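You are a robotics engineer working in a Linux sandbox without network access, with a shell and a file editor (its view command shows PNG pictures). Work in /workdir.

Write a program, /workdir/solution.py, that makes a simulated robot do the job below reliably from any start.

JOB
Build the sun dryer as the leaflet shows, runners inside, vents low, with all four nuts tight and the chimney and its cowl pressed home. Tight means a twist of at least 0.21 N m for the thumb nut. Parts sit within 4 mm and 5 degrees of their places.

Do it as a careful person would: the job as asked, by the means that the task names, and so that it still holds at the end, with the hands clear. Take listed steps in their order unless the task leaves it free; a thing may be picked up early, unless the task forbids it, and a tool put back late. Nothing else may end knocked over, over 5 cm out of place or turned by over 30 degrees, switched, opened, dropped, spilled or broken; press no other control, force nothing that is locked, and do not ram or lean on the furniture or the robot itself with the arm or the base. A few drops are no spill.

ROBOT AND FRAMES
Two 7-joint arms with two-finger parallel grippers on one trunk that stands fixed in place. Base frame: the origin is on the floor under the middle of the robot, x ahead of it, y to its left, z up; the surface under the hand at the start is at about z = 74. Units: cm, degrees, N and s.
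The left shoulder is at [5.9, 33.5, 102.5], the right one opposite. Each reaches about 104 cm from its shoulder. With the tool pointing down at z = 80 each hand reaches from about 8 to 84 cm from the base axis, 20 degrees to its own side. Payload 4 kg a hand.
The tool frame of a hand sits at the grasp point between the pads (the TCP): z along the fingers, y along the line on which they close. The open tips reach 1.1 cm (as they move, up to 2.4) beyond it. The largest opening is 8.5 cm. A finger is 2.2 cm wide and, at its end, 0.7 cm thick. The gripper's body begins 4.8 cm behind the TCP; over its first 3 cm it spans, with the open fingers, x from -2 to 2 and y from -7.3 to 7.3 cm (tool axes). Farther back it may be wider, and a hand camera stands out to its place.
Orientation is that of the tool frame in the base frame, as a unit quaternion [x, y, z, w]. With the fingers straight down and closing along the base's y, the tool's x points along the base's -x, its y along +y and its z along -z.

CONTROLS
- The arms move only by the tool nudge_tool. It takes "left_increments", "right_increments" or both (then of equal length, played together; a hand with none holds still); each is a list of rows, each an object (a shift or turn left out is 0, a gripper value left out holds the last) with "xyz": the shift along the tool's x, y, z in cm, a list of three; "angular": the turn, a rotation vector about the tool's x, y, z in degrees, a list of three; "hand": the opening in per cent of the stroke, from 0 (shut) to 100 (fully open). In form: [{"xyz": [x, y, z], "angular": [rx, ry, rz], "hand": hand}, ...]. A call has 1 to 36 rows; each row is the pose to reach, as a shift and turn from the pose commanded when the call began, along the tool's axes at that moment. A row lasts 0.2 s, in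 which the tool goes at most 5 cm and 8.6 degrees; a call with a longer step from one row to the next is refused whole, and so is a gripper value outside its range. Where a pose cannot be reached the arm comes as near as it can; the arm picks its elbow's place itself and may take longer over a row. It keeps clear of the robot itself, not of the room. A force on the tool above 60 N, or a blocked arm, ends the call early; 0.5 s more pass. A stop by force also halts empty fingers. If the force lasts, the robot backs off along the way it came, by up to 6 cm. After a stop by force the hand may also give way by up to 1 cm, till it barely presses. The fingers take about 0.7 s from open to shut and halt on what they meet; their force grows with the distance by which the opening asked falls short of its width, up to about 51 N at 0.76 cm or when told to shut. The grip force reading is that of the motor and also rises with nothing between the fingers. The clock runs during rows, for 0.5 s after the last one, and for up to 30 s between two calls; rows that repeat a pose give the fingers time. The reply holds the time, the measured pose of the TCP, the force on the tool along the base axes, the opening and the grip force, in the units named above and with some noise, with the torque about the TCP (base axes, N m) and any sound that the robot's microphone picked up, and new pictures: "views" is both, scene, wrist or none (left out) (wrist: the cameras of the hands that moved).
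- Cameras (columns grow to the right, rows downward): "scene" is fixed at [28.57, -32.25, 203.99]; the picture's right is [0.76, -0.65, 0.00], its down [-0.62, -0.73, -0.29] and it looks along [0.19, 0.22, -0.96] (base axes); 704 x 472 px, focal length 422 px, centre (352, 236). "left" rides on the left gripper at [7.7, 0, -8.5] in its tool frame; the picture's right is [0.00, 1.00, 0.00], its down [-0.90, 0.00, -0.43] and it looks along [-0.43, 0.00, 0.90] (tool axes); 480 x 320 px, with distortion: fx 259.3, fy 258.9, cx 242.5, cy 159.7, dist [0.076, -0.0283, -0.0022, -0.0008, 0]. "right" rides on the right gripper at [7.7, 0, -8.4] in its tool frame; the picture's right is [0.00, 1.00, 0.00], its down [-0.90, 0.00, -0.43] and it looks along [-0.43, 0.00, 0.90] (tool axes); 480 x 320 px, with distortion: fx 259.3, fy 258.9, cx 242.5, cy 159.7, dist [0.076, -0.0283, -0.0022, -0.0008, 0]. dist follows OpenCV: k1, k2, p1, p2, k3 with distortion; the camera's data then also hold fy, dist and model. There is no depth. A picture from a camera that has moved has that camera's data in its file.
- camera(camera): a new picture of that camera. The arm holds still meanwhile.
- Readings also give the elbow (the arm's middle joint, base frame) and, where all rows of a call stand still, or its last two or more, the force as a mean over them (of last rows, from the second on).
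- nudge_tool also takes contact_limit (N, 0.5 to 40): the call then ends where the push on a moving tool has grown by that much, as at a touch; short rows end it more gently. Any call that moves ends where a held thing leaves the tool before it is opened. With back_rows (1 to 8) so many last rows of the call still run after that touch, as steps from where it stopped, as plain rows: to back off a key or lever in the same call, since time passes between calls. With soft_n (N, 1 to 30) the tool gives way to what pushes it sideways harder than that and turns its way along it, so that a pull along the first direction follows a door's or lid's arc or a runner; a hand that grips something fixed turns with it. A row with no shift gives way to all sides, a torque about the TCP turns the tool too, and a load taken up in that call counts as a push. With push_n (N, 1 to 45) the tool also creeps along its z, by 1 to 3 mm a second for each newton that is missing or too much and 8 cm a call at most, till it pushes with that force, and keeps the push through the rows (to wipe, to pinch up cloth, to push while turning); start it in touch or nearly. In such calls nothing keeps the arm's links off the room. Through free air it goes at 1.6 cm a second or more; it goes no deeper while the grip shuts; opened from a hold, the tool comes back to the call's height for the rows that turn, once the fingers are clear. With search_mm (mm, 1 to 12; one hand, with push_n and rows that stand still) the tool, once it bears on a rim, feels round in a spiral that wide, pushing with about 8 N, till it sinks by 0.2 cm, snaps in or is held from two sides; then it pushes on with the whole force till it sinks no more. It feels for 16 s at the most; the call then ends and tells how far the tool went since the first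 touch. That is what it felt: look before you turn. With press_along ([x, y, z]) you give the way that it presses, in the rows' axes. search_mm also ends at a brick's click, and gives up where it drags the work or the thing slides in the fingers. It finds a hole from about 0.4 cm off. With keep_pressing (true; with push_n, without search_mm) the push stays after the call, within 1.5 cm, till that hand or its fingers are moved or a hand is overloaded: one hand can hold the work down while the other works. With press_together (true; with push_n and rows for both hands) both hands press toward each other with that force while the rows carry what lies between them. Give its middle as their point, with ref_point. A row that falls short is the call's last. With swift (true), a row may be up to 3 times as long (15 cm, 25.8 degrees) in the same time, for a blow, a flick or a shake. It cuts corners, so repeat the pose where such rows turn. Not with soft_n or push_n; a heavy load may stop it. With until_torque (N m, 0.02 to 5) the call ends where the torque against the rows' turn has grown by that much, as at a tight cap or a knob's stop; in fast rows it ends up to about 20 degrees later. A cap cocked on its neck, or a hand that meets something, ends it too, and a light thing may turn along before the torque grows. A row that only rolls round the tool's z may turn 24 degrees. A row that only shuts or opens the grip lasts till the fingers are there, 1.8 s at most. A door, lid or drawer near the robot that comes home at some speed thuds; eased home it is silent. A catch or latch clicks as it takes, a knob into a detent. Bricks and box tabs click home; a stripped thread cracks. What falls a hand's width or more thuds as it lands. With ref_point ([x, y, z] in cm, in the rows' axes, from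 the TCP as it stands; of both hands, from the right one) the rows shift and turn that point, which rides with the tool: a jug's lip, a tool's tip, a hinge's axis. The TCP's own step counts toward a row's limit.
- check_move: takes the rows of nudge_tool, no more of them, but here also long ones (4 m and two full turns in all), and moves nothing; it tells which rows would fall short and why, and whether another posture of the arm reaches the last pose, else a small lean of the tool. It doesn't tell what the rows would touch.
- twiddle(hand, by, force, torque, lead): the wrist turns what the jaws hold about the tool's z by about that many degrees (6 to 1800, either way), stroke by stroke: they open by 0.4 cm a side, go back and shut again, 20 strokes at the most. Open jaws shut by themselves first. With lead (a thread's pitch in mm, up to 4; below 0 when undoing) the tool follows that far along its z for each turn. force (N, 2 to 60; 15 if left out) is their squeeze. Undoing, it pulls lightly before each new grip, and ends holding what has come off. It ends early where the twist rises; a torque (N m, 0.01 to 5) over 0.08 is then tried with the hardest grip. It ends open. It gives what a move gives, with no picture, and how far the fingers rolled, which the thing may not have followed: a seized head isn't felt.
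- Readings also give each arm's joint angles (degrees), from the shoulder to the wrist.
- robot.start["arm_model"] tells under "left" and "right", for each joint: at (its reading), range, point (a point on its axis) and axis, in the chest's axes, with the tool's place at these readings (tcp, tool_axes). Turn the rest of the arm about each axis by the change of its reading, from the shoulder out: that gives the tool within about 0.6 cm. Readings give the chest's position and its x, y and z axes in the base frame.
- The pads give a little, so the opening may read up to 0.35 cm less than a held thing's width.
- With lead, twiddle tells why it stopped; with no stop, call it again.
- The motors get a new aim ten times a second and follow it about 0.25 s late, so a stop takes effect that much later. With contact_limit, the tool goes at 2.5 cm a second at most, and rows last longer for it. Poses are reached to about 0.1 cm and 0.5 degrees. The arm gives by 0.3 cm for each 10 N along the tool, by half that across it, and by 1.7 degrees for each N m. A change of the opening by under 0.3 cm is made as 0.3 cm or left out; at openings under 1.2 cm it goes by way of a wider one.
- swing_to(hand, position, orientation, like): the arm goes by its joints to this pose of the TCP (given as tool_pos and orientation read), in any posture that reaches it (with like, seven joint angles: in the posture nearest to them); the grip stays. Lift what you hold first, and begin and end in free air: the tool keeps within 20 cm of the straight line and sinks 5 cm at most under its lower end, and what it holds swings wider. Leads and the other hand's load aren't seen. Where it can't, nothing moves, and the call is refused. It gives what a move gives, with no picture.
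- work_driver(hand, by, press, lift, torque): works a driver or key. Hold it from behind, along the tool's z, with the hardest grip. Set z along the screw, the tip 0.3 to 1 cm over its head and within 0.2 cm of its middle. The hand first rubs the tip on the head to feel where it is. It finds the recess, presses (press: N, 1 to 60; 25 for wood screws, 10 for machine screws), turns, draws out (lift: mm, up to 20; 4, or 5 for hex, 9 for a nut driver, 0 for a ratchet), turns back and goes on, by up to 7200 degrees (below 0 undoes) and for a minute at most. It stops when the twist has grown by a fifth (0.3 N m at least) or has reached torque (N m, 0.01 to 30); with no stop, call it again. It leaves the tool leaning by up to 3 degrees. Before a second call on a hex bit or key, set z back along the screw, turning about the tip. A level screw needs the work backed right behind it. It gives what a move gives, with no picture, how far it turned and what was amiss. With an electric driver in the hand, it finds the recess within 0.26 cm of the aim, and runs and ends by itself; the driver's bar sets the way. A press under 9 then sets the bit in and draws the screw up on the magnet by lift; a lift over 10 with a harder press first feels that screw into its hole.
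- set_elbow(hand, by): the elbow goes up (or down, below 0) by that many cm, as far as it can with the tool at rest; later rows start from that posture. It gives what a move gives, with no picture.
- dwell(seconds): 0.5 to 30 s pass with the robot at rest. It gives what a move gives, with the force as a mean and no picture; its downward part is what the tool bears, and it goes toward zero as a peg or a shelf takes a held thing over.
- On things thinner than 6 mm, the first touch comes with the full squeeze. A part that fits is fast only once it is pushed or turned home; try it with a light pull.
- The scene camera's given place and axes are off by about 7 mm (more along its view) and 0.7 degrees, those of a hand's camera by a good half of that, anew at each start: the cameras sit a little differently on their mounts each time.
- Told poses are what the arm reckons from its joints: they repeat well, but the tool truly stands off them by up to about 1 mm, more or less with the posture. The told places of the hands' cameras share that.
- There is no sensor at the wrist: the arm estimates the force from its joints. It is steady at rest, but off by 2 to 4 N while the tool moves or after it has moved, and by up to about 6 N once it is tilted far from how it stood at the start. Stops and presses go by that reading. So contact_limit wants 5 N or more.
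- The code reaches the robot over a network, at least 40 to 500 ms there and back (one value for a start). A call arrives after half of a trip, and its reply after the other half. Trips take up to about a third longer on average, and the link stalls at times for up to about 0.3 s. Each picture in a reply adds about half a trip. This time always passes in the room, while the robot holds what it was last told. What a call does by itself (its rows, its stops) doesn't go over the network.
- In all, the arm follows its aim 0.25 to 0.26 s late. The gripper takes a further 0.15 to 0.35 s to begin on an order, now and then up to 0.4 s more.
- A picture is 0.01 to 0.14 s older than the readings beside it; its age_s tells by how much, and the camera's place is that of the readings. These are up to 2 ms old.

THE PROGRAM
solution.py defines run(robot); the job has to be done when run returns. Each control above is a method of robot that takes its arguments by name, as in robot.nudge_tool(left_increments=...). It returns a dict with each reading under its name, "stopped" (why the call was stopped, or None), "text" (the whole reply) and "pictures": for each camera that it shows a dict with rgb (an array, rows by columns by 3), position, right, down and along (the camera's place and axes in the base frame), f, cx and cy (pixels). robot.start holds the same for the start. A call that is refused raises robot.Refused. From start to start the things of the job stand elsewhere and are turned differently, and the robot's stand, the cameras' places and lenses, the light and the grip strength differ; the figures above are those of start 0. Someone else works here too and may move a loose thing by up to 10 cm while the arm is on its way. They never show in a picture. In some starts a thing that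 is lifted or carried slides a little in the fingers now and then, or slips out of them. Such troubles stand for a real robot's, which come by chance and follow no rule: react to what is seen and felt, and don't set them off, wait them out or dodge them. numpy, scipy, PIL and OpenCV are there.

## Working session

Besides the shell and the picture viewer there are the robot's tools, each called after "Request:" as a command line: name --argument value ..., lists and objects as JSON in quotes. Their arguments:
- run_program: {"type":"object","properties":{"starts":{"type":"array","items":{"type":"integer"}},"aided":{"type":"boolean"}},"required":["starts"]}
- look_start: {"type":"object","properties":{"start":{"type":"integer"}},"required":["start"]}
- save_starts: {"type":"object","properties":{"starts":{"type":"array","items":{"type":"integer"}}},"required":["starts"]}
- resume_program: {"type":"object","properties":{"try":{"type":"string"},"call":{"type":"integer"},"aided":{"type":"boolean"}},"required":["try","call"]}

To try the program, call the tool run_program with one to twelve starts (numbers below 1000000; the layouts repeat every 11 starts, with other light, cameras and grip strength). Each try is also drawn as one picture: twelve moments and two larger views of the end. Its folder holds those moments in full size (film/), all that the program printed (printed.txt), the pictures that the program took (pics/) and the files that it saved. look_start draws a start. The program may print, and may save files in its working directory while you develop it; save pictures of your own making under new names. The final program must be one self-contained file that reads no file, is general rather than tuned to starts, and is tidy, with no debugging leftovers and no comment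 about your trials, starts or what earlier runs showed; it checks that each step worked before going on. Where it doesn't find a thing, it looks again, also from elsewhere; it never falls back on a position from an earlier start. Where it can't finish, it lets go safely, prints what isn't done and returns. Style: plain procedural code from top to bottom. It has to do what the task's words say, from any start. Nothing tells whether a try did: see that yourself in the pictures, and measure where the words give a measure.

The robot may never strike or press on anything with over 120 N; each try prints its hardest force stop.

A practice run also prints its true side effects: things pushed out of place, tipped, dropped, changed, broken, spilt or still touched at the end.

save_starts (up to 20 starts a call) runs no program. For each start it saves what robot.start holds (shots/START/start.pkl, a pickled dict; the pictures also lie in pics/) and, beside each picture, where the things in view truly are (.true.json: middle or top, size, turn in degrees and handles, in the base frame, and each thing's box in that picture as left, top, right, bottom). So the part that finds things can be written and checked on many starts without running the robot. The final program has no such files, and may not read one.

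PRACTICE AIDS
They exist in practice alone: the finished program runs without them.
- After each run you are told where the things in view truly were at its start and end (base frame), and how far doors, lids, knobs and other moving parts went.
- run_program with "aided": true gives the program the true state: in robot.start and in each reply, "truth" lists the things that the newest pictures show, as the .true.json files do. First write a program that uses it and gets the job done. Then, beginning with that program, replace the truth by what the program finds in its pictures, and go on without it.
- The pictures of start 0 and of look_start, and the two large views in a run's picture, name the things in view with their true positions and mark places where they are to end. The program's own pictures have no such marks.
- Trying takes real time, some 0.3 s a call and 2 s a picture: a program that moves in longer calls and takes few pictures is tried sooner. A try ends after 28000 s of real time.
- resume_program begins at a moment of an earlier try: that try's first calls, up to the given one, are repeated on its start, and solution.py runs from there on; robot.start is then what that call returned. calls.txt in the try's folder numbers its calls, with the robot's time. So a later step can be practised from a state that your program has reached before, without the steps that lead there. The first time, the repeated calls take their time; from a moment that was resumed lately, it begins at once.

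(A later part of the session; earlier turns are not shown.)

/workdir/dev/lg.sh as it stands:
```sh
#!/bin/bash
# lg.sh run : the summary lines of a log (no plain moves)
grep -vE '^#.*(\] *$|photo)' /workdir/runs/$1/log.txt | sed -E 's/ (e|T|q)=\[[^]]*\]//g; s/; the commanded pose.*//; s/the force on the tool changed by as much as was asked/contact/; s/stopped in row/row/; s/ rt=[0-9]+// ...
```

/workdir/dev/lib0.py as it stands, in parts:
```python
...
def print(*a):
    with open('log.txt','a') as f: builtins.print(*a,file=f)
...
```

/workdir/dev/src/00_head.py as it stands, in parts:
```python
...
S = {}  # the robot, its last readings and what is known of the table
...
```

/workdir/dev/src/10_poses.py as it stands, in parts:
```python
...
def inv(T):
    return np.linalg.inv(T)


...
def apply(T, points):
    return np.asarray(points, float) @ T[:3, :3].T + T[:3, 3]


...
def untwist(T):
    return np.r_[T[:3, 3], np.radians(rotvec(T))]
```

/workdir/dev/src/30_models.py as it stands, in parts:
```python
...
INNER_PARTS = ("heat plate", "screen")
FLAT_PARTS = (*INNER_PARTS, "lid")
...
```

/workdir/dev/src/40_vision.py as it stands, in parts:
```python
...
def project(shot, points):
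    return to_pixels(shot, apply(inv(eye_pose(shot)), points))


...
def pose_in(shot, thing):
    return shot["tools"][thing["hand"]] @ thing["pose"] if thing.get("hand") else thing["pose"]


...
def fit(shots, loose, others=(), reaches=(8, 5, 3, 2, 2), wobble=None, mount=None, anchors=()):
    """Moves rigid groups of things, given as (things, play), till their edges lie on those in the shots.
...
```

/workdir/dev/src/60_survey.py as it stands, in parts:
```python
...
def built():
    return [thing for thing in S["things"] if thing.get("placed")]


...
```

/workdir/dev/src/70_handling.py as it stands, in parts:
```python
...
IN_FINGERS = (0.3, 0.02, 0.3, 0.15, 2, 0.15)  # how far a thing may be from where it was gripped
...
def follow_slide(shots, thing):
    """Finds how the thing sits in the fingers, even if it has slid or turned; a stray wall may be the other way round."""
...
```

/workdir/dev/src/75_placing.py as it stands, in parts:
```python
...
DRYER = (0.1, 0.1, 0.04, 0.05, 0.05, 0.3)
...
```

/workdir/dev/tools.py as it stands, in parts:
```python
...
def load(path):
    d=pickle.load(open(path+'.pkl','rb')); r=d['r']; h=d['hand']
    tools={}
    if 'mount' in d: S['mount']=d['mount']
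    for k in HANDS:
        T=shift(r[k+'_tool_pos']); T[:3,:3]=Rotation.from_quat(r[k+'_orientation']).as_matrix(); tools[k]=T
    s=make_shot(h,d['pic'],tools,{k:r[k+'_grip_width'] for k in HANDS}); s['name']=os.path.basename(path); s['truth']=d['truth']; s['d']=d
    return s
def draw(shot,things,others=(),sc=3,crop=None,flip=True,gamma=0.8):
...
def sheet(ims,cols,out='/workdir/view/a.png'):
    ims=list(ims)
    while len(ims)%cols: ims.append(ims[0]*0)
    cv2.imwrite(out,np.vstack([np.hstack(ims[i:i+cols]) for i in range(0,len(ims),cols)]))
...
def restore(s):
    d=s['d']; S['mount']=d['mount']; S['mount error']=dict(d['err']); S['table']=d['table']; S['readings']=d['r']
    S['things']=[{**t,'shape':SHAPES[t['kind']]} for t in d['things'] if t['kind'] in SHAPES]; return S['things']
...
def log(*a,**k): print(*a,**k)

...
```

Request:
run_program --starts '[51,57,59,52]' --aided true

```text
start 51: the program ran to its end; ended at 850 s after 369 calls; force stops 0; side effects: sun nut1 is still touched; picture: runs/028_start51/film.png
truly, at the start (base frame, cm): dryer base middle [50.4, -9.4, 75.2], turned -90.0 degrees; corner post middle [46.6, -31.2, 82.4], turned -99.0 degrees; corner post middle [51.7, -32.1, 82.4], turned -99.0 degrees; corner post middle [56.8, -32.9, 82.4], turned -99.0 degrees; corner post middle [62.0, -33.7, 82.4], turned -99.0 degrees; end wall middle [68.5, -3.5, 80.3], turned 89.0 degrees; vented wall middle [76.0, -3.6, 80.3], turned -91.0 degrees; end wall middle [71.9, -3.6, 80.3], turned 89.0 degrees; vented wall middle [79.4, -3.7, 80.3], turned -91.0 degrees; heat plate middle [67.5, 36.2, 75.4], turned -84.0 degrees; drying screen middle [36.4, -55.2, 75.4], turned -82.0 degrees; drying screen middle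 [72.3, -59.0, 75.4], turned -128.0 degrees; glazed lid middle [37.9, 35.9, 75.9], turned -87.0 degrees; thermometer middle [29.8, 10.5, 75.7], turned -23.0 degrees; thumb nut middle [71.4, 10.7, 74.8], turned 129.0 degrees; thumb nut middle [34.0, -6.9, 74.8], turned 28.0 degrees
truly, at the end (base frame, cm): dryer base middle [50.4, -9.4, 75.2], turned -90.0 degrees; corner post middle [41.2, 3.8, 82.2], turned -90.0 degrees; corner post middle [41.1, -22.6, 82.2], turned 0.0 degrees; corner post middle [59.6, 3.7, 82.2], turned 179.0 degrees; end wall middle [50.5, 3.4, 81.9], turned 180.0 degrees; vented wall middle [41.1, -9.4, 81.9], turned -90.0 degrees; heat plate middle [50.4, -9.4, 77.8], turned -90.0 degrees; drying screen middle [50.3, -9.4, 82.2], turned -90.0 degrees; drying screen middle [50.4, -9.4, 85.0], turned -90.0 degrees; glazed lid middle [50.3, -9.4, 89.3], turned -90.0 degrees; thermometer middle [29.8, 10.5, 75.7], turned -23.0 degrees; thumb nut middle [47.9, -46.0, 105.8], turned -56.0 degrees; thumb nut middle [34.0, -6.9, 74.8], turned 28.0 degrees; thumb nut middle [43.8, 9.9, 76.0], turned 161.0 degrees; thumb nut middle [56.3, 17.7, 74.8], turned -114.0 degrees; chimney middle [31.7, -22.9, 75.8], turned -77.0 degrees
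the end wall did not go in
the end wall did not go in
the end wall did not go in
the vented wall did not go in
the heat plate did not go in
the fingers met something on their way to the screen
the screen was not where it had been
the nut has turned in the fingers
the nut did not go in
the nut has turned in the fingers
the fingers met something on their way to the nut
the fingers met something on their way to the nut
the fingers met something on their way to the nut
the fingers met something on their way to the nut
the fingers met something on their way to the nut
the nut has left the fingers
Not built in: nut, nut, nut, nut, chimney, thermometer, cowl

start 57: the program ran to its end; ended at 857 s after 427 calls; force stops 0; side effects: none; picture: runs/028_start57/film.png
truly, at the start (base frame, cm): dryer base middle [50.0, -15.0, 75.2], turned -90.0 degrees; corner post middle [45.1, -36.3, 82.4], turned -99.0 degrees; corner post middle [50.2, -37.1, 82.4], turned -99.0 degrees; corner post middle [55.3, -37.9, 82.4], turned -99.0 degrees; corner post middle [60.5, -38.8, 82.4], turned -99.0 degrees; end wall middle [67.4, -24.2, 80.3], turned 95.0 degrees; vented wall middle [74.8, -23.5, 80.3], turned -85.0 degrees; end wall middle [70.8, -23.9, 80.3], turned 95.0 degrees; vented wall middle [78.2, -23.2, 80.3], turned -85.0 degrees; heat plate middle [66.6, 34.8, 75.4], turned -116.0 degrees; drying screen middle [33.6, -66.8, 75.4], turned 96.0 degrees; drying screen middle [63.4, -62.1, 75.4], turned 15.0 degrees; glazed lid middle [38.3, 36.6, 75.9], turned -98.0 degrees; thermometer middle [27.6, -21.2, 75.7], turned -5.0 degrees; thumb nut middle [41.9, 13.9, 74.8], turned -74.0 degrees; thumb nut middle [76.2, 2.4, 74.8], turned 134.0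 degrees
truly, at the end (base frame, cm): dryer base middle [50.0, -15.0, 75.2], turned -90.0 degrees; corner post middle [40.8, -1.8, 82.2], turned -90.0 degrees; corner post middle [59.2, -1.8, 82.2], turned -180.0 degrees; corner post middle [59.2, -28.2, 82.2], turned 90.0 degrees; end wall middle [50.0, -2.2, 81.9], turned 180.0 degrees; vented wall middle [59.2, -15.0, 81.9], turned -90.0 degrees; end wall middle [50.0, -27.7, 81.9], turned 0.0 degrees; vented wall middle [40.8, -15.0, 81.9], turned -90.0 degrees; heat plate middle [50.0, -15.0, 77.8], turned 90.0 degrees; drying screen middle [50.0, -14.9, 85.0], turned 90.0 degrees; drying screen middle [50.0, -15.0, 82.2], turned 90.0 degrees; glazed lid middle [50.1, -15.1, 89.3], turned -90.0 degrees; thermometer middle [50.1, -7.3, 88.3], turned 39.0 degrees; thumb nut middle [59.2, -1.8, 90.0], turned -67.0 degrees; thumb nut middle [40.8, -28.2, 90.0], turned 112.0 degrees; thumb nut middle [59.2, -28.2, 90.0], turned 22.0 degrees
the end wall did not go in
the left hand did not get there (stopped in row 5 (left hand): the held thing left the tool; the commanded pose is now the measured one)
the left hand did not get there (stopped in row 4 (left hand): the held thing left the tool; the commanded pose is now the measured one)
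The sun dryer is built.

start 59: the program ran to its end; ended at 855 s after 434 calls; force stops 0; side effects: none; picture: runs/028_start59/film.png
truly, at the start (base frame, cm): dryer base middle [50.0, -15.0, 75.2], turned -90.0 degrees; corner post middle [39.0, -35.5, 82.4], turned -94.0 degrees; corner post middle [44.1, -35.8, 82.4], turned -94.0 degrees; corner post middle [49.3, -36.2, 82.4], turned -94.0 degrees; corner post middle [54.5, -36.5, 82.4], turned -94.0 degrees; end wall middle [67.4, -15.2, 80.3], turned 72.0 degrees; vented wall middle [74.4, -17.6, 80.3], turned -108.0 degrees; end wall middle [70.6, -16.3, 80.3], turned 72.0 degrees; vented wall middle [77.7, -18.6, 80.3], turned -108.0 degrees; heat plate middle [67.5, 25.8, 75.4], turned 79.0 degrees; drying screen middle [38.2, -66.1, 75.4], turned -86.0 degrees; drying screen middle [69.2, -56.6, 75.4], turned -51.0 degrees; glazed lid middle [43.7, 29.4, 75.9], turned 91.0 degrees; thermometer middle [26.2, 2.8, 75.7], turned 93.0 degrees; thumb nut middle [68.2, 1.9, 74.8], turned -29.0 degrees; thumb nut middle [25.2, 14.5, 74.8], turned 93.0 degrees
truly, at the end (base frame, cm): dryer base middle [50.0, -15.0, 75.2], turned -90.0 degrees; corner post middle [59.2, -28.2, 82.2], turned 90.0 degrees; corner post middle [40.8, -1.8, 82.2], turned -90.0 degrees; corner post middle [40.8, -28.2, 82.2], turned 0.0 degrees; end wall middle [50.0, -27.8, 81.9], turned 0.0 degrees; vented wall middle [59.2, -15.0, 81.9], turned -90.0 degrees; end wall middle [50.0, -2.2, 81.9], turned 180.0 degrees; vented wall middle [40.8, -15.0, 81.9], turned -90.0 degrees; heat plate middle [50.1, -15.1, 77.8], turned 90.0 degrees; drying screen middle [50.0, -14.9, 85.0], turned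 -90.0 degrees; drying screen middle [50.0, -14.9, 82.2], turned -90.0 degrees; glazed lid middle [50.0, -14.9, 89.3], turned -90.0 degrees; thermometer middle [50.0, -7.0, 88.3], turned 138.0 degrees; thumb nut middle [40.8, -1.8, 90.0], turned -68.0 degrees; thumb nut middle [59.2, -28.2, 90.0], turned 23.0 degrees; thumb nut middle [59.2, -1.8, 90.0], turned 68.0 degrees
the fingers closed to 0.0 cm on the screen
the screen was not where it had been
The sun dryer is built.

start 52: the program ran to its end; ended at 911 s after 429 calls; force stops 0; side effects: none; picture: runs/028_start52/film.png
truly, at the start (base frame, cm): dryer base middle [50.9, -6.5, 75.2], turned -87.0 degrees; corner post middle [45.6, -28.5, 82.4], turned -88.0 degrees; corner post middle [50.8, -28.3, 82.4], turned -88.0 degrees; corner post middle [56.0, -28.2, 82.4], turned -88.0 degrees; corner post middle [61.2, -28.0, 82.4], turned -88.0 degrees; end wall middle [67.1, -8.1, 80.3], turned 90.0 degrees; vented wall middle [74.5, -8.1, 80.3], turned -90.0 degrees; end wall middle [70.5, -8.1, 80.3], turned 90.0 degrees; vented wall middle [77.9, -8.1, 80.3], turned -90.0 degrees; heat plate middle [63.3, 47.2, 75.4], turned 88.0 degrees; drying screen middle [36.7, -49.5, 75.4], turned -81.0 degrees; drying screen middle [64.5, -53.4, 75.4], turned -49.0 degrees; glazed lid middle [38.3, 41.3, 75.9], turned -86.0 degrees; thermometer middle [33.1, 7.1, 75.2], turned 97.0 degrees; thumb nut middle [32.5, 10.8, 74.8], turned -112.0 degrees; thumb nut middle [78.7, 17.0, 74.8], turned 74.0 degrees
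truly, at the end (base frame, cm): dryer base middle [50.9, -6.5, 75.2], turned -87.0 degrees; corner post middle [41.0, 6.3, 82.2], turned -87.0 degrees; corner post middle [42.4, -20.1, 82.2], turned 3.0 degrees; corner post middle [59.4, 7.2, 82.2], turned -177.0 degrees; corner post middle [60.8, -19.2, 82.2], turned 93.0 degrees; end wall middle [51.5, -19.2, 81.9], turned 3.0 degrees; vented wall middle [60.1, -6.0, 81.9], turned -87.0 degrees; end wall middle [50.3, 6.3, 81.9], turned -177.0 degrees; vented wall middle [41.7, -6.9, 81.9], turned -87.0 degrees; heat plate middle [50.9, -6.6, 77.8], turned -87.0 degrees; drying screen middle [50.9, -6.4, 82.2], turned -87.0 degrees; drying screen middle [51.0, -6.4, 85.0], turned 93.0 degrees; glazed lid middle [50.8, -6.6, 89.3], turned -87.0 degrees; thermometer middle [50.4, 1.3, 88.3], turned -98.0 degrees; thumb nut middle [60.8, -19.2, 90.0], turned -110.0 degrees; thumb nut middle [42.4, -20.1, 90.0], turned 25.0 degrees
The sun dryer is built.
```

```bash
cd /workdir; dev/lg.sh 028_start51 200 | awk '/STEP DONE post/{p=1} p' | grep -v "^stray" | cut -c1-190
```

```text
STEP DONE post
CHECKPOINT 1 call 97
PLAN end wall transfer right 0.3 slant 5 (0.6, 2.1, 0.75, 0.0)
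pre-grasp end wall 0.95 130.0 [ 0.11 -0.01 -0. -0.04 -0.21 0. ]
in hand 2 0.86 203.0 [-0.1 0.03 0.07 -0.08 0.01 0.13] host 0.98 all 0.93 [ 0.02 -0.01 0.02 0.01 0. -0.09]
peek 0.94 [-0.03 0. -0.03 -0.05 0.4 -0.02]
#114 t=242.3 advance/install/lower r nudge n=20 p=[50.51, -22.66, 87.43] F=[-0.3, -0.2, 0.6] w=0.6 row 20 (right hand): contact
lowered False [ 0.06 -0.04 0.4 -0.07 0.39 -0.13]
TROUBLE the end wall did not go in
in hand 2 0.80 220.0 [-0.22 0. 0.35 0.03 0.49 0.01] host 0.92 all 0.93 [ 0.02 -0.03 -0.01 0.01 -0.01 -0.03]
peek 0.92 [ 0.04 0. 0.14 -0.01 -0.8 -0.02]
#124 t=269.0 advance/install/lower r nudge n=20 p=[50.55, -22.65, 87.42] F=[-0.4, -0.5, 1.6] w=0.6 row 20 (right hand): contact
lowered False [-0.03 -0.09 0.05 -0.48 0.13 -0.11]
placed 0.85 end wall 112.0 [-0.02 0. 0. 0.41 0.01 -0.06]
PLAN end wall transfer right 0.7 slant 5 (0.6, 2.1, 0.75, 0.0)
pre-grasp end wall 0.96 130.0 [-0.07 0. 0. 0.2 0.26 0.03]
in hand 2 0.93 157.0 [ 0.01 0.03 0.01 -0.03 -0.01 0.15] host 0.63 all 0.81 [ 0.03 0.03 0. 0. -0.02 0.22]
#141 t=302.3 advance/install/lower r nudge n=9 p=[50.55, 3.68, 97.84] F=[-0.6, -1.4, 0.9] w=0.6 row 6 (right hand): contact
lowered True [-0.03 0.06 10.93 0.38 -0.6 0.23]
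TROUBLE the end wall did not go in
in hand 2 0.97 155.0 [ 0.18 0.01 0.02 -0.01 -0.06 -0.09] host 0.91 all 0.83 [-0.07 0.01 -0. 0.02 -0.01 -0.12]
#148 t=312.9 advance/install/lower r nudge n=9 p=[50.6, 3.75, 97.82] F=[0.3, 1.2, 1.6] w=0.6 row 7 (right hand): contact
lowered True [ 0.01 0.03 10.89 0.24 0.02 0.21]
TROUBLE the end wall did not go in
in hand 2 0.90 154.0 [-0.1 0. 0.01 0.01 0.98 -0.02] host 0.86 all 0.85 [-0.04 -0.05 -0.01 0.01 -0. 0.04]
peek 0.93 [-0.02 0. -0.03 0.02 0.04 -0.01]
lowered False [-0.03 0.02 0.04 0.13 0.06 -0.05]
placed 0.65 end wall 84.0 [-0.01 0. -0.05 -0.01 0.08 0.3 ]
STEP DONE end wall
CHECKPOINT 2 call 161
PLAN vented wall transfer right 1.5 slant 11 (0.6, 2.1, 0.75, 0.5)
pre-grasp vented wall 0.96 108.0 [ 0.09 0.15 0. 0.61 -0.11 0.16]
in hand 2 0.89 217.0 [-0.1 0.02 0.06 -0.17 -0.19 0.19] host 0.97 all 0.89 [ 0.05 -0.01 0.03 -0.01 -0. 0.01]
peek 0.91 [-0.17 -0.01 0.04 0.02 3.39 0.05]
lowered True [ 0.48 -0.03 10.14 -0.11 -3.95 -0.1 ]
TROUBLE the vented wall did not go in
in hand 2 0.94 232.0 [ 0.06 0. -0.16 0.17 0.05 -0.07] host 0.97 all 0.90 [ 0.03 0.02 -0. -0.02 -0.01 -0.09]
peek 0.93 [-0.03 0. 0.02 -0.07 -0.05 0.04]
lowered False [-0.08 -0.03 0.06 0.11 -0.01 -0.08]
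placed 0.93 vented wall 50.0 [ 0. -0.04 -0.01 0.17 0. 0.04]
PLAN vented wall transfer right 4.7 slant 30 (0.6, 2.1, 0.75, 0.4)
pre-grasp vented wall 0.95 119.0 [ 0.12 0.15 -0. 0.15 0.36 0.15]
in hand 2 0.89 225.0 [ 0.18 0.03 0.04 0.03 -0.06 0.19] host 0.93 all 0.81 [-0.09 0.01 -0.05 0. -0.02 0.02]
peek 0.85 [-0.09 0. 0.07 0.03 -0.61 -0.03]
lowered False [ 0.05 0.06 0.1 0.23 0.03 -0.07]
placed 0.94 vented wall 58.0 [ 0. 0.01 0.01 -0.05 -0.06 -0.14]
STEP DONE vented wall
CHECKPOINT 3 call 205
PLAN heat plate transfer left 0.5 slant 0 (0.6, 2.1, 0.75, 0.0)
pre-grasp heat plate 0.95 149.0 [-0.11 -0.24 -0. 0.03 -0. 0.09]
in hand 2 0.87 224.0 [ 0.07 -0.04 0.02 0.25 -0.06 0.08] host 0.86 all 0.78 [ 0.03 -0.04 0.01 -0.02 0. 0.01]
peek 0.70 [ 0.97 0. -0.15 0.01 -3.15 0.02]
lowered True [-0.83 -0.02 7.12 0.05 -3.16 -0.06]
TROUBLE the heat plate did not go in
in hand 2 0.86 247.0 [-1.01 -0.01 0.19 -0.07 3.06 0. ] host 0.90 all 0.80 [ 0. -0. 0.01 -0. 0.02 0.02]
peek 0.71 [ 0.04 -0. 0.01 0. -0.02 -0. ]
lowered False [-0.14 0.01 0. -0.36 -0.12 0.42]
placed 0.79 heat plate 100.0 [-0.1 0.03 0.23 0.45 1.05 0.72]
STEP DONE heat plate
CHECKPOINT 4 call 233
PLAN screen transfer right 0.4 slant 0 (1.4, 2.9, 0.75, 0.0)
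pre-grasp screen 0.91 307.0 [-0.02 0.03 -0. -0.01 0.04 0.05]
#237 t=481.3 fetch/pick_up/grip r nudge n=8 p=[72.44, -58.87, 79.13] F=[-2.4, 0.4, 0.4] w=2.84 row 6 (right hand): contact
TROUBLE the fingers met something on their way to the screen
PLAN screen transfer right 0.3 slant 0 (1.4, 2.9, 0.75, 0.0)
pre-grasp screen 0.98 336.0 [-0.11 -0.09 -0. -0.04 0.04 -0.08]
in hand 2 0.96 347.0 [-0.05 0.04 0.06 -0.03 -0.13 0. ] host 0.92 all 0.80 [ 0.01 0.06 -0. 0. -0.01 0.06]
peek 0.97 [-0.03 -0.01 0. -0.01 -0.29 -0.06]
lowered False [ 0.06 -0.05 -0.01 -0.15 -0.04 -0.03]
placed 0.83 screen 228.0 [ 0.04 -0.04 -0.08 0.17 -0.1 0.01]
STEP DONE screen
CHECKPOINT 5 call 256
PLAN screen transfer right 0.3 slant 0 (1.4, 2.9, 0.75, 0.0)
pre-grasp screen 0.18 307.0 [-0.09 -0.05 -0. -0. 0. -0.71]
second look 0.11 639.0 [-0.1 -0.06 0. 0. -0. -0.67]
FOUND AGAIN screen 3 0.89 [ 76.1 -64.44 73.99] tip 0 False
TROUBLE the screen was not where it had been
PLAN screen transfer right 1.5 slant 10 (1.4, 2.9, 0.75, 0.4)
pre-grasp screen 0.88 337.0 [ 0.03 -0.02 -0. 0.02 -0.02 -0.01]
in hand 2 0.89 382.0 [-0.15 0.04 0.11 0.07 -0.1 0.11] host 0.77 all 0.82 [-0.04 -0.13 -0.01 -0. -0.02 -0.15]
peek 0.98 [ 0.04 -0. 0.01 -0.01 -0.17 -0.1 ]
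lowered False [ 0.01 -0.01 -0.1 -0.13 0.11 -0.1 ]
placed 0.89 screen 248.0 [-0.03 0.15 -0.07 -0.03 0.08 -0.04]
STEP DONE screen
CHECKPOINT 6 call 280
PLAN lid transfer left 1.0 slant 0 (1.55, 3.05, 0.75, 0.0)
pre-grasp lid 0.98 403.0 [-0.03 -0.18 -0. -0.02 0.01 -0.06]
in hand 2 0.92 577.0 [ 0.16 -0.08 0.7 0.14 -0.26 0.05] host 0.90 all 0.79 [ 0.05 -0.02 0.01 -0. 0.01 0.11]
peek 0.85 [-0.05 -0. -0.02 0.04 0.22 0.03]
lowered False [-0.02 -0.07 -0.07 -0.07 -0.01 0.14]
placed 0.95 lid 239.0 [ 0.01 -0.05 -0.07 -0. -0.07 0.02]
STEP DONE lid
CHECKPOINT 7 call 298
PLAN nut transfer left 0.4 slant 0 (2.7, 4.2, 0.75, 0.4)
pre-grasp nut 0.91 42.0 [-0.05 -0.04 0. -0. 0. 0.92]
in hand 1 0.56 32.0 [ 0.2 -0. -0.7 0. 13.99 0. ] host 0.91 all 0.81 [ 0.02 0. 0.03 0. -0.02 -0.09]
TROUBLE the nut has turned in the fingers
in hand 1 0.53 32.0 [-0.02 0.01 0.02 -0. -0.42 0.01] host 0.00 all 0.79 [-0.04 0.04 -0.03 0.01 0.01 0.11]
#311 t=629.8 advance/install/lower l nudge n=6 p=[40.77, -22.74, 92.78] F=[0.4, 1.7, -1.0] w=2.68 row 4 (left hand): contact
lowered True [-0. 0.1 1.24 0.4 0.12 -0.18]
searched [ 0.33 0.01 1.28 0.59 -0.36 -0.38]
TROUBLE the nut did not go in
in hand 1 0.55 40.0 [-0.3 -0. -0.67 -0. 28.79 -0. ] host 0.00 all 0.85 [-0.03 0.1 -0.03 0. 0.01 0.09]
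TROUBLE the nut has turned in the fingers
HANDOVER nut left 31.9 137.72155551075622
offered 0.32 53.0 [-0.12 0.04 0.14 -0.01 -0.31 -0. ]
#320 t=678.9 install/hand_over/grip r nudge n=8 p=[42.47, -2.61, 99.06] F=[-2.2, -0.2, 0.5] w=4.2 row 7 (right hand): contact
TROUBLE the fingers met something on their way to the nut
HANDOVER nut left 32.0 138.0276256891856
offered 0.33 53.0 [-0.18 0. 0.16 0. -0.13 0.01]
#328 t=707.1 install/hand_over/grip r nudge n=8 p=[42.39, -2.33, 98.7] F=[-2.1, 0.0, 1.3] w=4.24 row 8 (right hand): contact
TROUBLE the fingers met something on their way to the nut
HANDOVER nut left 32.0 138.1547033454194
offered 0.29 51.0 [-0.09 -0.08 0.09 0.01 -0.1 -0.01]
#336 t=736.3 install/hand_over/grip r nudge n=8 p=[42.41, -2.38, 98.8] F=[-3.2, -0.6, -1.9] w=4.24 row 7 (right hand): contact
TROUBLE the fingers met something on their way to the nut
HANDOVER nut left 32.0 138.25022771903576
offered 0.30 52.0 [-0.03 -0.01 0.03 -0. -0.1 0. ]
#344 t=765.3 install/hand_over/grip r nudge n=8 p=[42.42, -2.28, 98.78] F=[-1.7, -0.5, -0.8] w=4.2 row 8 (right hand): contact
TROUBLE the fingers met something on their way to the nut
HANDOVER nut left 32.0 138.35409213845247
offered 0.28 54.0 [-0.16 0.07 0.14 -0.01 -0.14 0. ]
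#352 t=794.1 install/hand_over/grip r nudge n=8 p=[42.06, -1.58, 98.27] F=[-3.1, 1.4, -2.1] w=4.24 row 8 (right hand): contact
TROUBLE the fingers met something on their way to the nut
HANDOVER nut left 32.0 138.4943230253727
offered 0.31 51.0 [-0.07 -0.07 0.09 -0. -0. 0.01]
HANDOVER nut right 0.4 179.62507165677445
TROUBLE the nut has left the fingers
```

```bash
cd /workdir; awk '/STEP DONE lid/{p=1} p' runs/028_start51/log.txt | grep -E "photo|TROUBLE|in hand|grip" | cut -c1-150 | head -16
```

```text
#300 photo left s088
#301 t=611.0 rt=736 fetch/pick_up/grip l nudge n=3  p=[71.35, 10.65, 80.29] e=[-0.11, 0.02, -0.11, 0.1, -0.05, 0.07] F=[0.6, 0.4, 2.2] T=[-0.12, -0.1,
#302 t=613.2 rt=738 fetch/pick_up/grip l nudge n=8 {'contact_limit': 9} p=[71.45, 10.59, 77.03] e=[-0.01, -0.04, 0.03, 0.1, -0.05, 0.07] F=[0.5, 1.7, 
#303 t=614.9 rt=739 pick_up/grip/set_opening l nudge n=1  p=[71.5, 10.62, 77.0] e=[0.05, 0.03, -0.03, -0.28, 0.2, 0.0] F=[0.0, 0.8, 1.1] T=[-0.18, -0.
#306 photo left s089
in hand 1 0.56 32.0 [ 0.2  -0.   -0.7   0.   13.99  0.  ] host 0.91 all 0.81 [ 0.02  0.    0.03  0.   -0.02 -0.09]
TROUBLE the nut has turned in the fingers
#309 photo left s090
in hand 1 0.53 32.0 [-0.02  0.01  0.02 -0.   -0.42  0.01] host 0.00 all 0.79 [-0.04  0.04 -0.03  0.01  0.01  0.11]
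TROUBLE the nut did not go in
#315 photo left s091
in hand 1 0.55 40.0 [-0.3  -0.   -0.67 -0.   28.79 -0.  ] host 0.00 all 0.85 [-0.03  0.1  -0.03  0.    0.01  0.09]
TROUBLE the nut has turned in the fingers
#318 photo right s092
#319 t=676.8 rt=852 install/hand_over/grip r nudge n=7  p=[42.52, -4.25, 99.69] e=[-0.0, 0.0, 0.01, 0.01, -0.34, 0.22] F=[-2.2, -0.5, 1.0] T=[-0.11, -
#320 t=678.9 rt=855 install/hand_over/grip r nudge n=8 {'contact_limit': 9} p=[42.47, -2.61, 99.06] e=[0.31, -1.53, 0.53, -0.31, -0.01, -0.2] F=[-2.2,
```

```bash
cd /workdir/dev; cat > t.py <<'EOF'
exec(open('/workdir/dev/tools.py').read())
ims=[]
for run,n in [('028_start51',89),('028_start51',90),('028_start51',91),('028_start51',92),('024_start38',83)]:
    s=load(f'/workdir/runs/{run}/s{n:03d}'); th=restore(s); t=[x for x in th if x.get('hand')]
    ims.append(draw(s,t,th,sc=5,crop=(380,380),gamma=0.6))
    c=(project(s,apply(pose_in(s,t[0]),[[0,0,1]]))[0]+.5)*5
    im=cv2.resize(s['rgb'][:,:,::-1].astype(np.uint8),None,fx=5,fy=5,interpolation=cv2.INTER_CUBIC)
    ims.append(np.ascontiguousarray(cv2.getRectSubPix(im,(380,380),tuple(map(float,c)))[::-1,::-1]))
sheet(ims[0::2]+ims[1::2],5)
EOF
python3 t.py
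```

```text
(no output)
```

View /workdir/view/a.png

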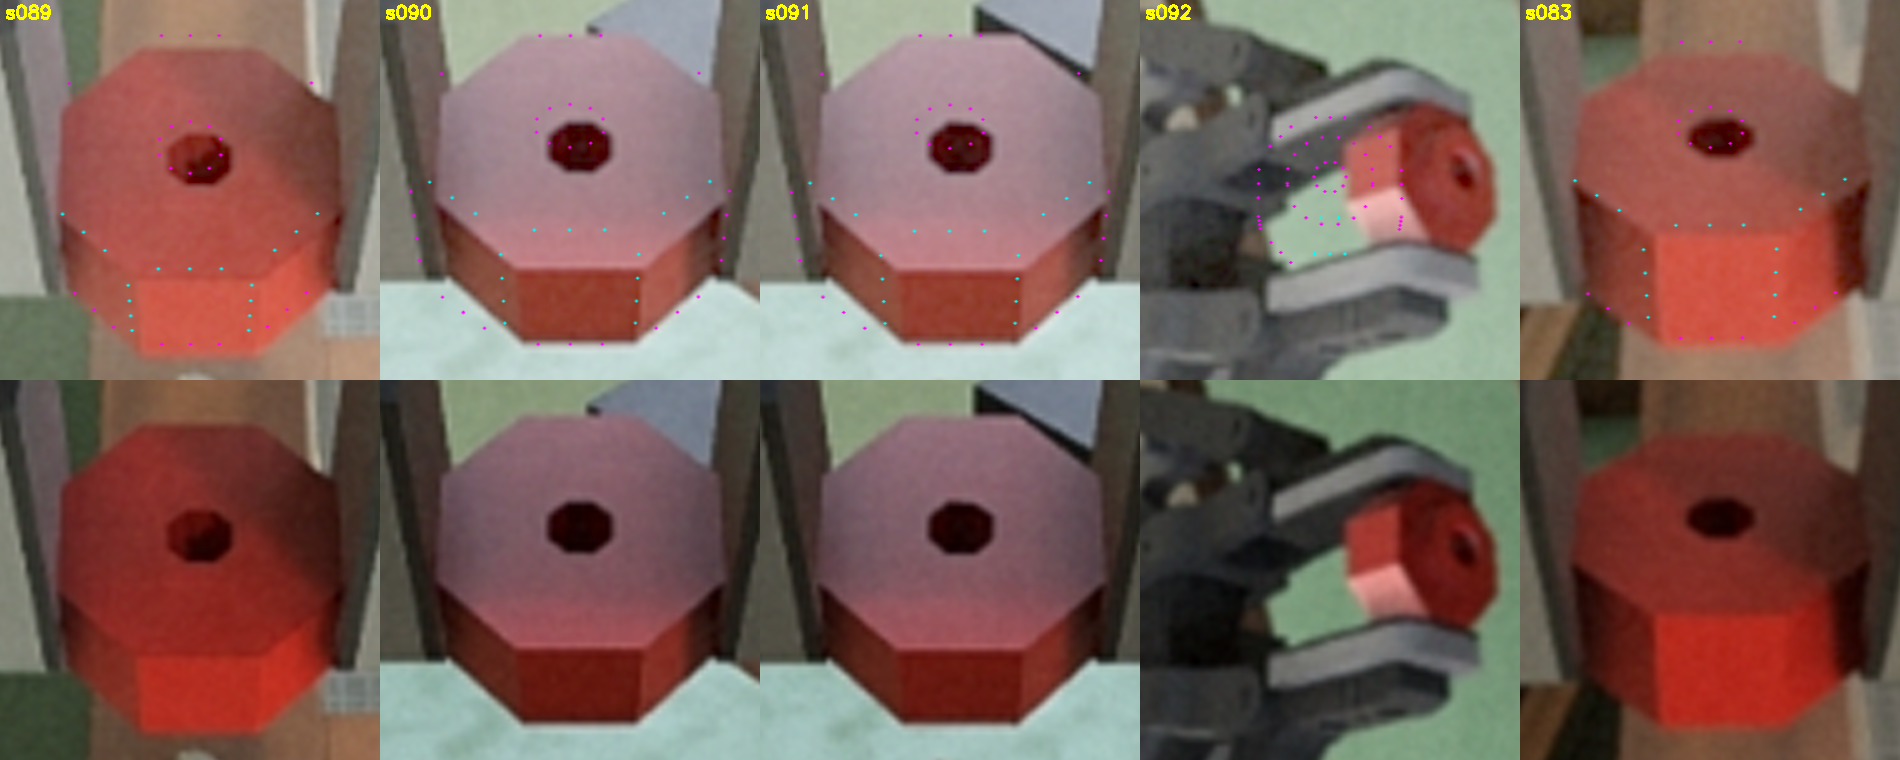

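```bash
cd /workdir/dev; cat > t.py <<'EOF'
exec(open('/workdir/dev/tools.py').read())
import re,time
for run in sorted(glob.glob('/workdir/runs/02[478]_*')):
    photos=[]; out=[]
    for l in open(f'{run}/log.txt'):
        if ' photo ' in l: photos.append(l.split()[-1])
        if l.startswith('in hand 1'):
            s=load(f'{run}/{photos[-1]}'); th=restore(s); t=[x for x in th if x.get('hand')][0]
            if t['kind']!='nut': continue
            p0=t['pose']; r=[]
            for play in (IN_FINGERS,(0.3,0.1,0.3,0.15,2,0.15),(0.3,0.1,0.3,0.15,2,3)):
                t['pose']=p0; fit([s],[([t],play)],th,(10,7,4,3,2,1.5)); r.append(t['seen'])
                if len(r)==2: y=untwist(t['pose']@inv(p0))[1]
            out.append('%s %.2f/%.2f/%.2f y%+.2f'%(s['hand'][0],*r,y))
    if out: print(run[-11:],' | '.join(out[:4]),flush=True)
EOF
python3 t.py
```

```text
024_start33 l 0.84/0.84/0.85 y-0.01 | r 0.85/0.85/0.85 y-0.03 | r 0.85/0.85/0.85 y-0.03 | l 0.84/0.85/0.84 y-0.01
024_start34 l 0.84/0.84/0.84 y+0.01 | r 0.56/0.78/0.81 y+0.08 | l 0.84/0.84/0.84 y+0.00 | r 0.56/0.80/0.80 y+0.07
024_start35 r 0.85/0.85/0.85 y-0.01 | r 0.85/0.85/0.85 y+0.01 | l 0.85/0.85/0.85 y-0.05 | l 0.85/0.85/0.85 y-0.05
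024_start36 r 0.84/0.84/0.84 y-0.00 | r 0.80/0.80/0.80 y+0.00 | r 0.85/0.84/0.84 y-0.00 | r 0.85/0.85/0.84 y+0.00
024_start37 r 0.81/0.85/0.85 y+0.03 | l 0.84/0.84/0.84 y+0.01 | r 0.85/0.85/0.85 y+0.03 | r 0.87/0.84/0.84 y+0.02
024_start38 r 0.85/0.85/0.85 y+0.01 | r 0.85/0.85/0.85 y+0.01 | l 0.43/0.68/0.68 y-0.09
027_start50 r 0.86/0.86/0.86 y-0.02 | l 0.84/0.84/0.84 y+0.03 | l 0.84/0.84/0.84 y+0.03 | r 0.86/0.86/0.86 y-0.01
027_start52 l 0.85/0.85/0.85 y+0.02 | l 0.85/0.85/0.85 y+0.03 | l 0.80/0.80/0.83 y+0.03 | r 0.85/0.85/0.85 y+0.01
027_start53 l 0.57/0.86/0.88 y-0.07 | r 0.86/0.86/0.86 y-0.00 | r 0.86/0.86/0.86 y-0.00 | r 0.88/0.88/0.87 y-0.00
027_start54 r 0.84/0.84/0.84 y+0.01 | r 0.80/0.80/0.80 y+0.00 | r 0.84/0.84/0.84 y+0.01 | l 0.88/0.88/0.88 y+0.00
027_start55 l 0.84/0.84/0.84 y-0.02 | r 0.59/0.85/0.85 y+0.06 | r 0.59/0.85/0.85 y+0.06 | l 0.84/0.84/0.84 y-0.02
027_start56 r 0.86/0.86/0.86 y+0.02 | l 0.86/0.86/0.86 y-0.04 | l 0.86/0.86/0.86 y-0.04 | l 0.81/0.85/0.85 y-0.04
027_start58 l 0.84/0.84/0.84 y-0.02 | r 0.75/0.72/0.72 y-0.01 | r 0.84/0.84/0.84 y-0.02 | l 0.81/0.81/0.81 y-0.03
027_start60 r 0.86/0.86/0.86 y+0.03 | r 0.86/0.86/0.86 y+0.03 | l 0.86/0.86/0.86 y-0.01 | l 0.86/0.86/0.86 y-0.01
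028_start51 l 0.47/0.81/0.81 y-0.09 | l 0.53/0.53/0.53 y+0.01 | l 0.47/0.53/0.53 y+0.01
028_start52 l 0.85/0.85/0.85 y+0.00 | l 0.85/0.85/0.85 y+0.00 | l 0.82/0.82/0.82 y+0.01 | l 0.85/0.85/0.85 y+0.01
028_start57 r 0.85/0.85/0.85 y-0.01 | l 0.85/0.85/0.85 y+0.01 | l 0.84/0.84/0.84 y+0.01 | l 0.86/0.86/0.86 y+0.01
028_start59 r 0.86/0.86/0.86 y-0.00 | r 0.86/0.86/0.86 y-0.00 | l 0.84/0.84/0.84 y-0.00 | r 0.82/0.79/0.82 y-0.01
```

```bash
cd /workdir/dev; cat > t.py <<'EOF'
exec(open('/workdir/dev/tools.py').read())
import re,time
IN_FINGERS=(0.3,0.1,0.3,0.15,2,0.15)
for run in sorted(glob.glob('/workdir/runs/02[478]_*'))[int(sys.argv[1])::2]:
    photos=[]; out={'left':[],'right':[]}; L=open(f'{run}/log.txt').readlines()
    for i,l in enumerate(L):
        if ' photo ' in l: photos.append(l.split()[-1])
        if l.startswith('in hand'):
            n=int(l.split()[2]); shots=[load(f'{run}/{p}') for p in photos[-n:]]
            th=restore(shots[-1]); t=[x for x in th if x.get('hand')][0]
            S['base']=th[0]
            if t['kind'] in FLAT_PARTS: continue
            inner=[p for p in built() if p['kind'] in INNER_PARTS]
            for s in shots: s['disregard']=inner
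            p0=t['pose']; follow_slide(shots,t)
            fit(shots, [(built(), DRYER),([t],IN_FINGERS)], S["things"], (8, 6, 4, 3, 2, 1.5), (0.1, 0.1, 0.1, 0.2, 0.2, 0.2))
            nxt=next((x for x in L[i+1:] if x.startswith(('lowered','in hand'))),'')
            out[t['hand']].append('%s%+d%s'%(t['kind'][0] if t['kind']!='cowl' else 'w',round(100*untwist(t['pose']@inv(p0))[1]),'!'*(nxt.startswith('lowered') and 'False' not in nxt)))
    for h in out: print(run[-11:],h[0],' '.join(out[h][:18]),flush=True)
EOF
(timeout 550 python3 t.py 0 > /tmp/a.txt 2>&1 &  timeout 550 python3 t.py 1 > /tmp/b.txt 2>&1; wait); sort /tmp/a.txt /tmp/b.txt | cut -c1-200
```

```text
024_start33 l v-1 v+0 n-1 n-1 c-1! w-1
024_start33 r p-3 p-2 p-3 p-3 e-2 e-3! e+0 n-3 n-3 t+2
024_start34 l n+0 n+0
024_start34 r p+7 p+8 p+8 p+6 e+11 e+10 v+11 v+11! v+12! v+15! v+14! v-6 n+8 n+8 c+8! t+2 w+9
024_start35 l n-5 n-5 t+0 w-5
024_start35 r p-1 p+0 p+0 p+0 p+0 e+0 e-2 v-2 v-1 n-1 n+1 c+0
024_start36 l 
024_start36 r p+1 p+0 p+0 p-1 e+0 e+0 v-1 v+1 n+0! n+0! n+0! n+0! n+0!
024_start37 l n+2 c+2! w+1
024_start37 r p+4 p+3 p+3 p+3 e+3 e+3 v+1 v+1 n+4 n+3 n+3 t+3
024_start38 l n-9
024_start38 r p+1 p+2 p+1 p+2 e+1 e+2 v+0! v+2 v+2 n+1 n+1
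027_start50 l n+3 n+3 c+3! t+3!
027_start50 r p-1 p+0 p-1! p-1 e-1 e-1 v-2 v-2 n-2 n-1! w-2
027_start51 l 
027_start51 r p+3! p-4! p+1! p+1! p+0! p+0! p-1! p+1! p+1!
027_start52 l n+2 n+3 n+3 c+2
027_start52 r p+2! p+3 p+2 p+1 e+2 e+2 v+1 v+1! v+1 n+1
027_start53 l n-7
027_start53 r p+0 p+0 p+0 p-1 e+1 e+0 v+0 v-1 n+0 n+0 n+0! c+0 t-5 w+0
027_start54 l n+0 t+4
027_start54 r p+1 p+0 p+1 p+0 e+1 e+0 v+3 v+1 n+1 n+1 n+1 c+1! w+1
027_start55 l v-3! v+0 v-1! v-2 n-2 n-2 c-3 w-4
027_start55 r p+6 p+6 p+7 p+6 e+5 e+5 n+7 n+7 t+9
027_start56 l n-4 n-4 n-5
027_start56 r p+3! p+3 p+0 p+3 e+2 e+2 v+3 v+2 n+2 c+3! c+2 t+4 w+2
027_start57 l 
027_start57 r p-2 p+0! p-5! p+3! p+0! p+1! p+0! p+1! p-1! p+0!
027_start58 l n-2 n-2 c-3 c-1 c+0! t+2 w-2
027_start58 r p-2 p-1 p-1 p-1 e-1 e-1 v-2 v-1 n-2 n-2
027_start59 l 
027_start59 r p+2 p+3 p+2 p+1 e+3 e+2 v+2 v+2
027_start60 l n-1 n-1 t-3
027_start60 r p+3 p+4! p+3 p+4 e+5 e+5 v+3 v+2 n+3 n+3 c+4 w+4
028_start51 l n-9 n-9! n-10
028_start51 r p+4! p+5 p+4 p+4 e+4 e+0 e+4! e+1! e+0 v+3! v+0 v+4
028_start52 l n+0 n+1 n+1 n+1 c+0!
028_start52 r p-3! p-2 p-3 p-2 e-3 e-3 v-4 v-4 t-2 w-3
028_start57 l n+1 n+1 n+1 t-6 w+2
028_start57 r p-2 p-1 p-1 p-1 e-1 e-1 e+0 v-2 v-1 n-1 c-3!
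028_start59 l n+0 c+0! t+8! w-1
028_start59 r p-1 p+0 p-1 p+0 e-1 e-1 v+0 v+0 n+0 n+0 n-1
```

```bash
cd /workdir; grep -h -B3 "^offered" runs/02[2-8]*/log.txt | grep -E "^(offered|HANDOVER)" | cut -c1-80 | head -5; for f in runs/02[2-8]*/log.txt; do grep -E "^(offered|HANDOVER|shown)" $f | awk -v f=${f:5:11} '/HAND/{k=$2} /offered/{printf "%s %s %s; ", f,k,$2}'; done; echo; for f in runs/02[478]*/log.txt; do grep -E "^(PLAN|in hand)" $f | awk '/PLAN/{k=$2} /in hand/{print k,$4}'; done | sort | awk '{a[$1]=a[$1]" "$2; n[$1]++} END{for(k in a) print k,n[k],substr(a[k],1,60)}'
```

```text
offered 0.90 37.0 [-0.06  0.06 -0.01 -0.02 -0.05 -0.  ]
offered 0.91 92.0 [ 0.05 -0.03  0.03 -0.18  0.26 -0.04]
offered 0.82 79.0 [-0.26 -0.04 -0.07 -0.   -0.03  0.04]
offered 0.89 34.0 [-0.05 -0.06  0.    0.01 -0.05  0.  ]
offered 0.84 52.0 [ 0.03 -0.01 -0.03 -0.   -0.36  0.01]
022_start19 nut 0.90; 023_start23 vented 0.91; 023_start23 chimney 0.82; 023_start30 nut 0.89; 023_start30 thermometer 0.84; 023_start30 thermometer 0.86; 023_start31 chimney 0.68; 024_start34 chimney 0.67; 025_start39 nut 0.90; 025_start45 chimney 0.85; 025_start47 thermometer 0.82; 027_start52 nut 0.90; 027_start53 chimney 0.73; 027_start56 nut 0.89; 027_start56 chimney 0.57; 028_start51 nut 0.32; 028_start51 nut 0.33; 028_start51 nut 0.29; 028_start51 nut 0.30; 028_start51 nut 0.28; 028_start51 nut 0.31; 028_start52 nut 0.89; 028_start52 thermometer 0.82; 028_start52 thermometer 0.86; 
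vented 47  0.68 0.72 0.74 0.75 0.77 0.79 0.81 0.82 0.83 0.83 0.84 0.84
end 43  0.71 0.72 0.79 0.79 0.80 0.80 0.81 0.81 0.81 0.82 0.83 0.83
heat 24  0.61 0.81 0.86 0.87 0.87 0.87 0.87 0.88 0.88 0.88 0.89 0.89
screen 38  0.87 0.88 0.89 0.90 0.90 0.91 0.91 0.92 0.92 0.93 0.93 0.94
chimney 18  0.47 0.63 0.69 0.71 0.73 0.73 0.75 0.75 0.75 0.76 0.76 0.76
nut 71  0.50 0.53 0.55 0.56 0.56 0.59 0.60 0.61 0.67 0.70 0.80 0.80
thermometer 14  0.69 0.71 0.74 0.74 0.79 0.80 0.82 0.83 0.83 0.84 0.85 0.87
lid 19  0.83 0.83 0.85 0.86 0.87 0.88 0.89 0.90 0.90 0.90 0.91 0.92
post 96  0.73 0.76 0.77 0.79 0.80 0.80 0.81 0.82 0.82 0.82 0.82 0.82
cowl 14  0.62 0.78 0.79 0.80 0.81 0.82 0.84 0.85 0.86 0.87 0.87 0.88
```

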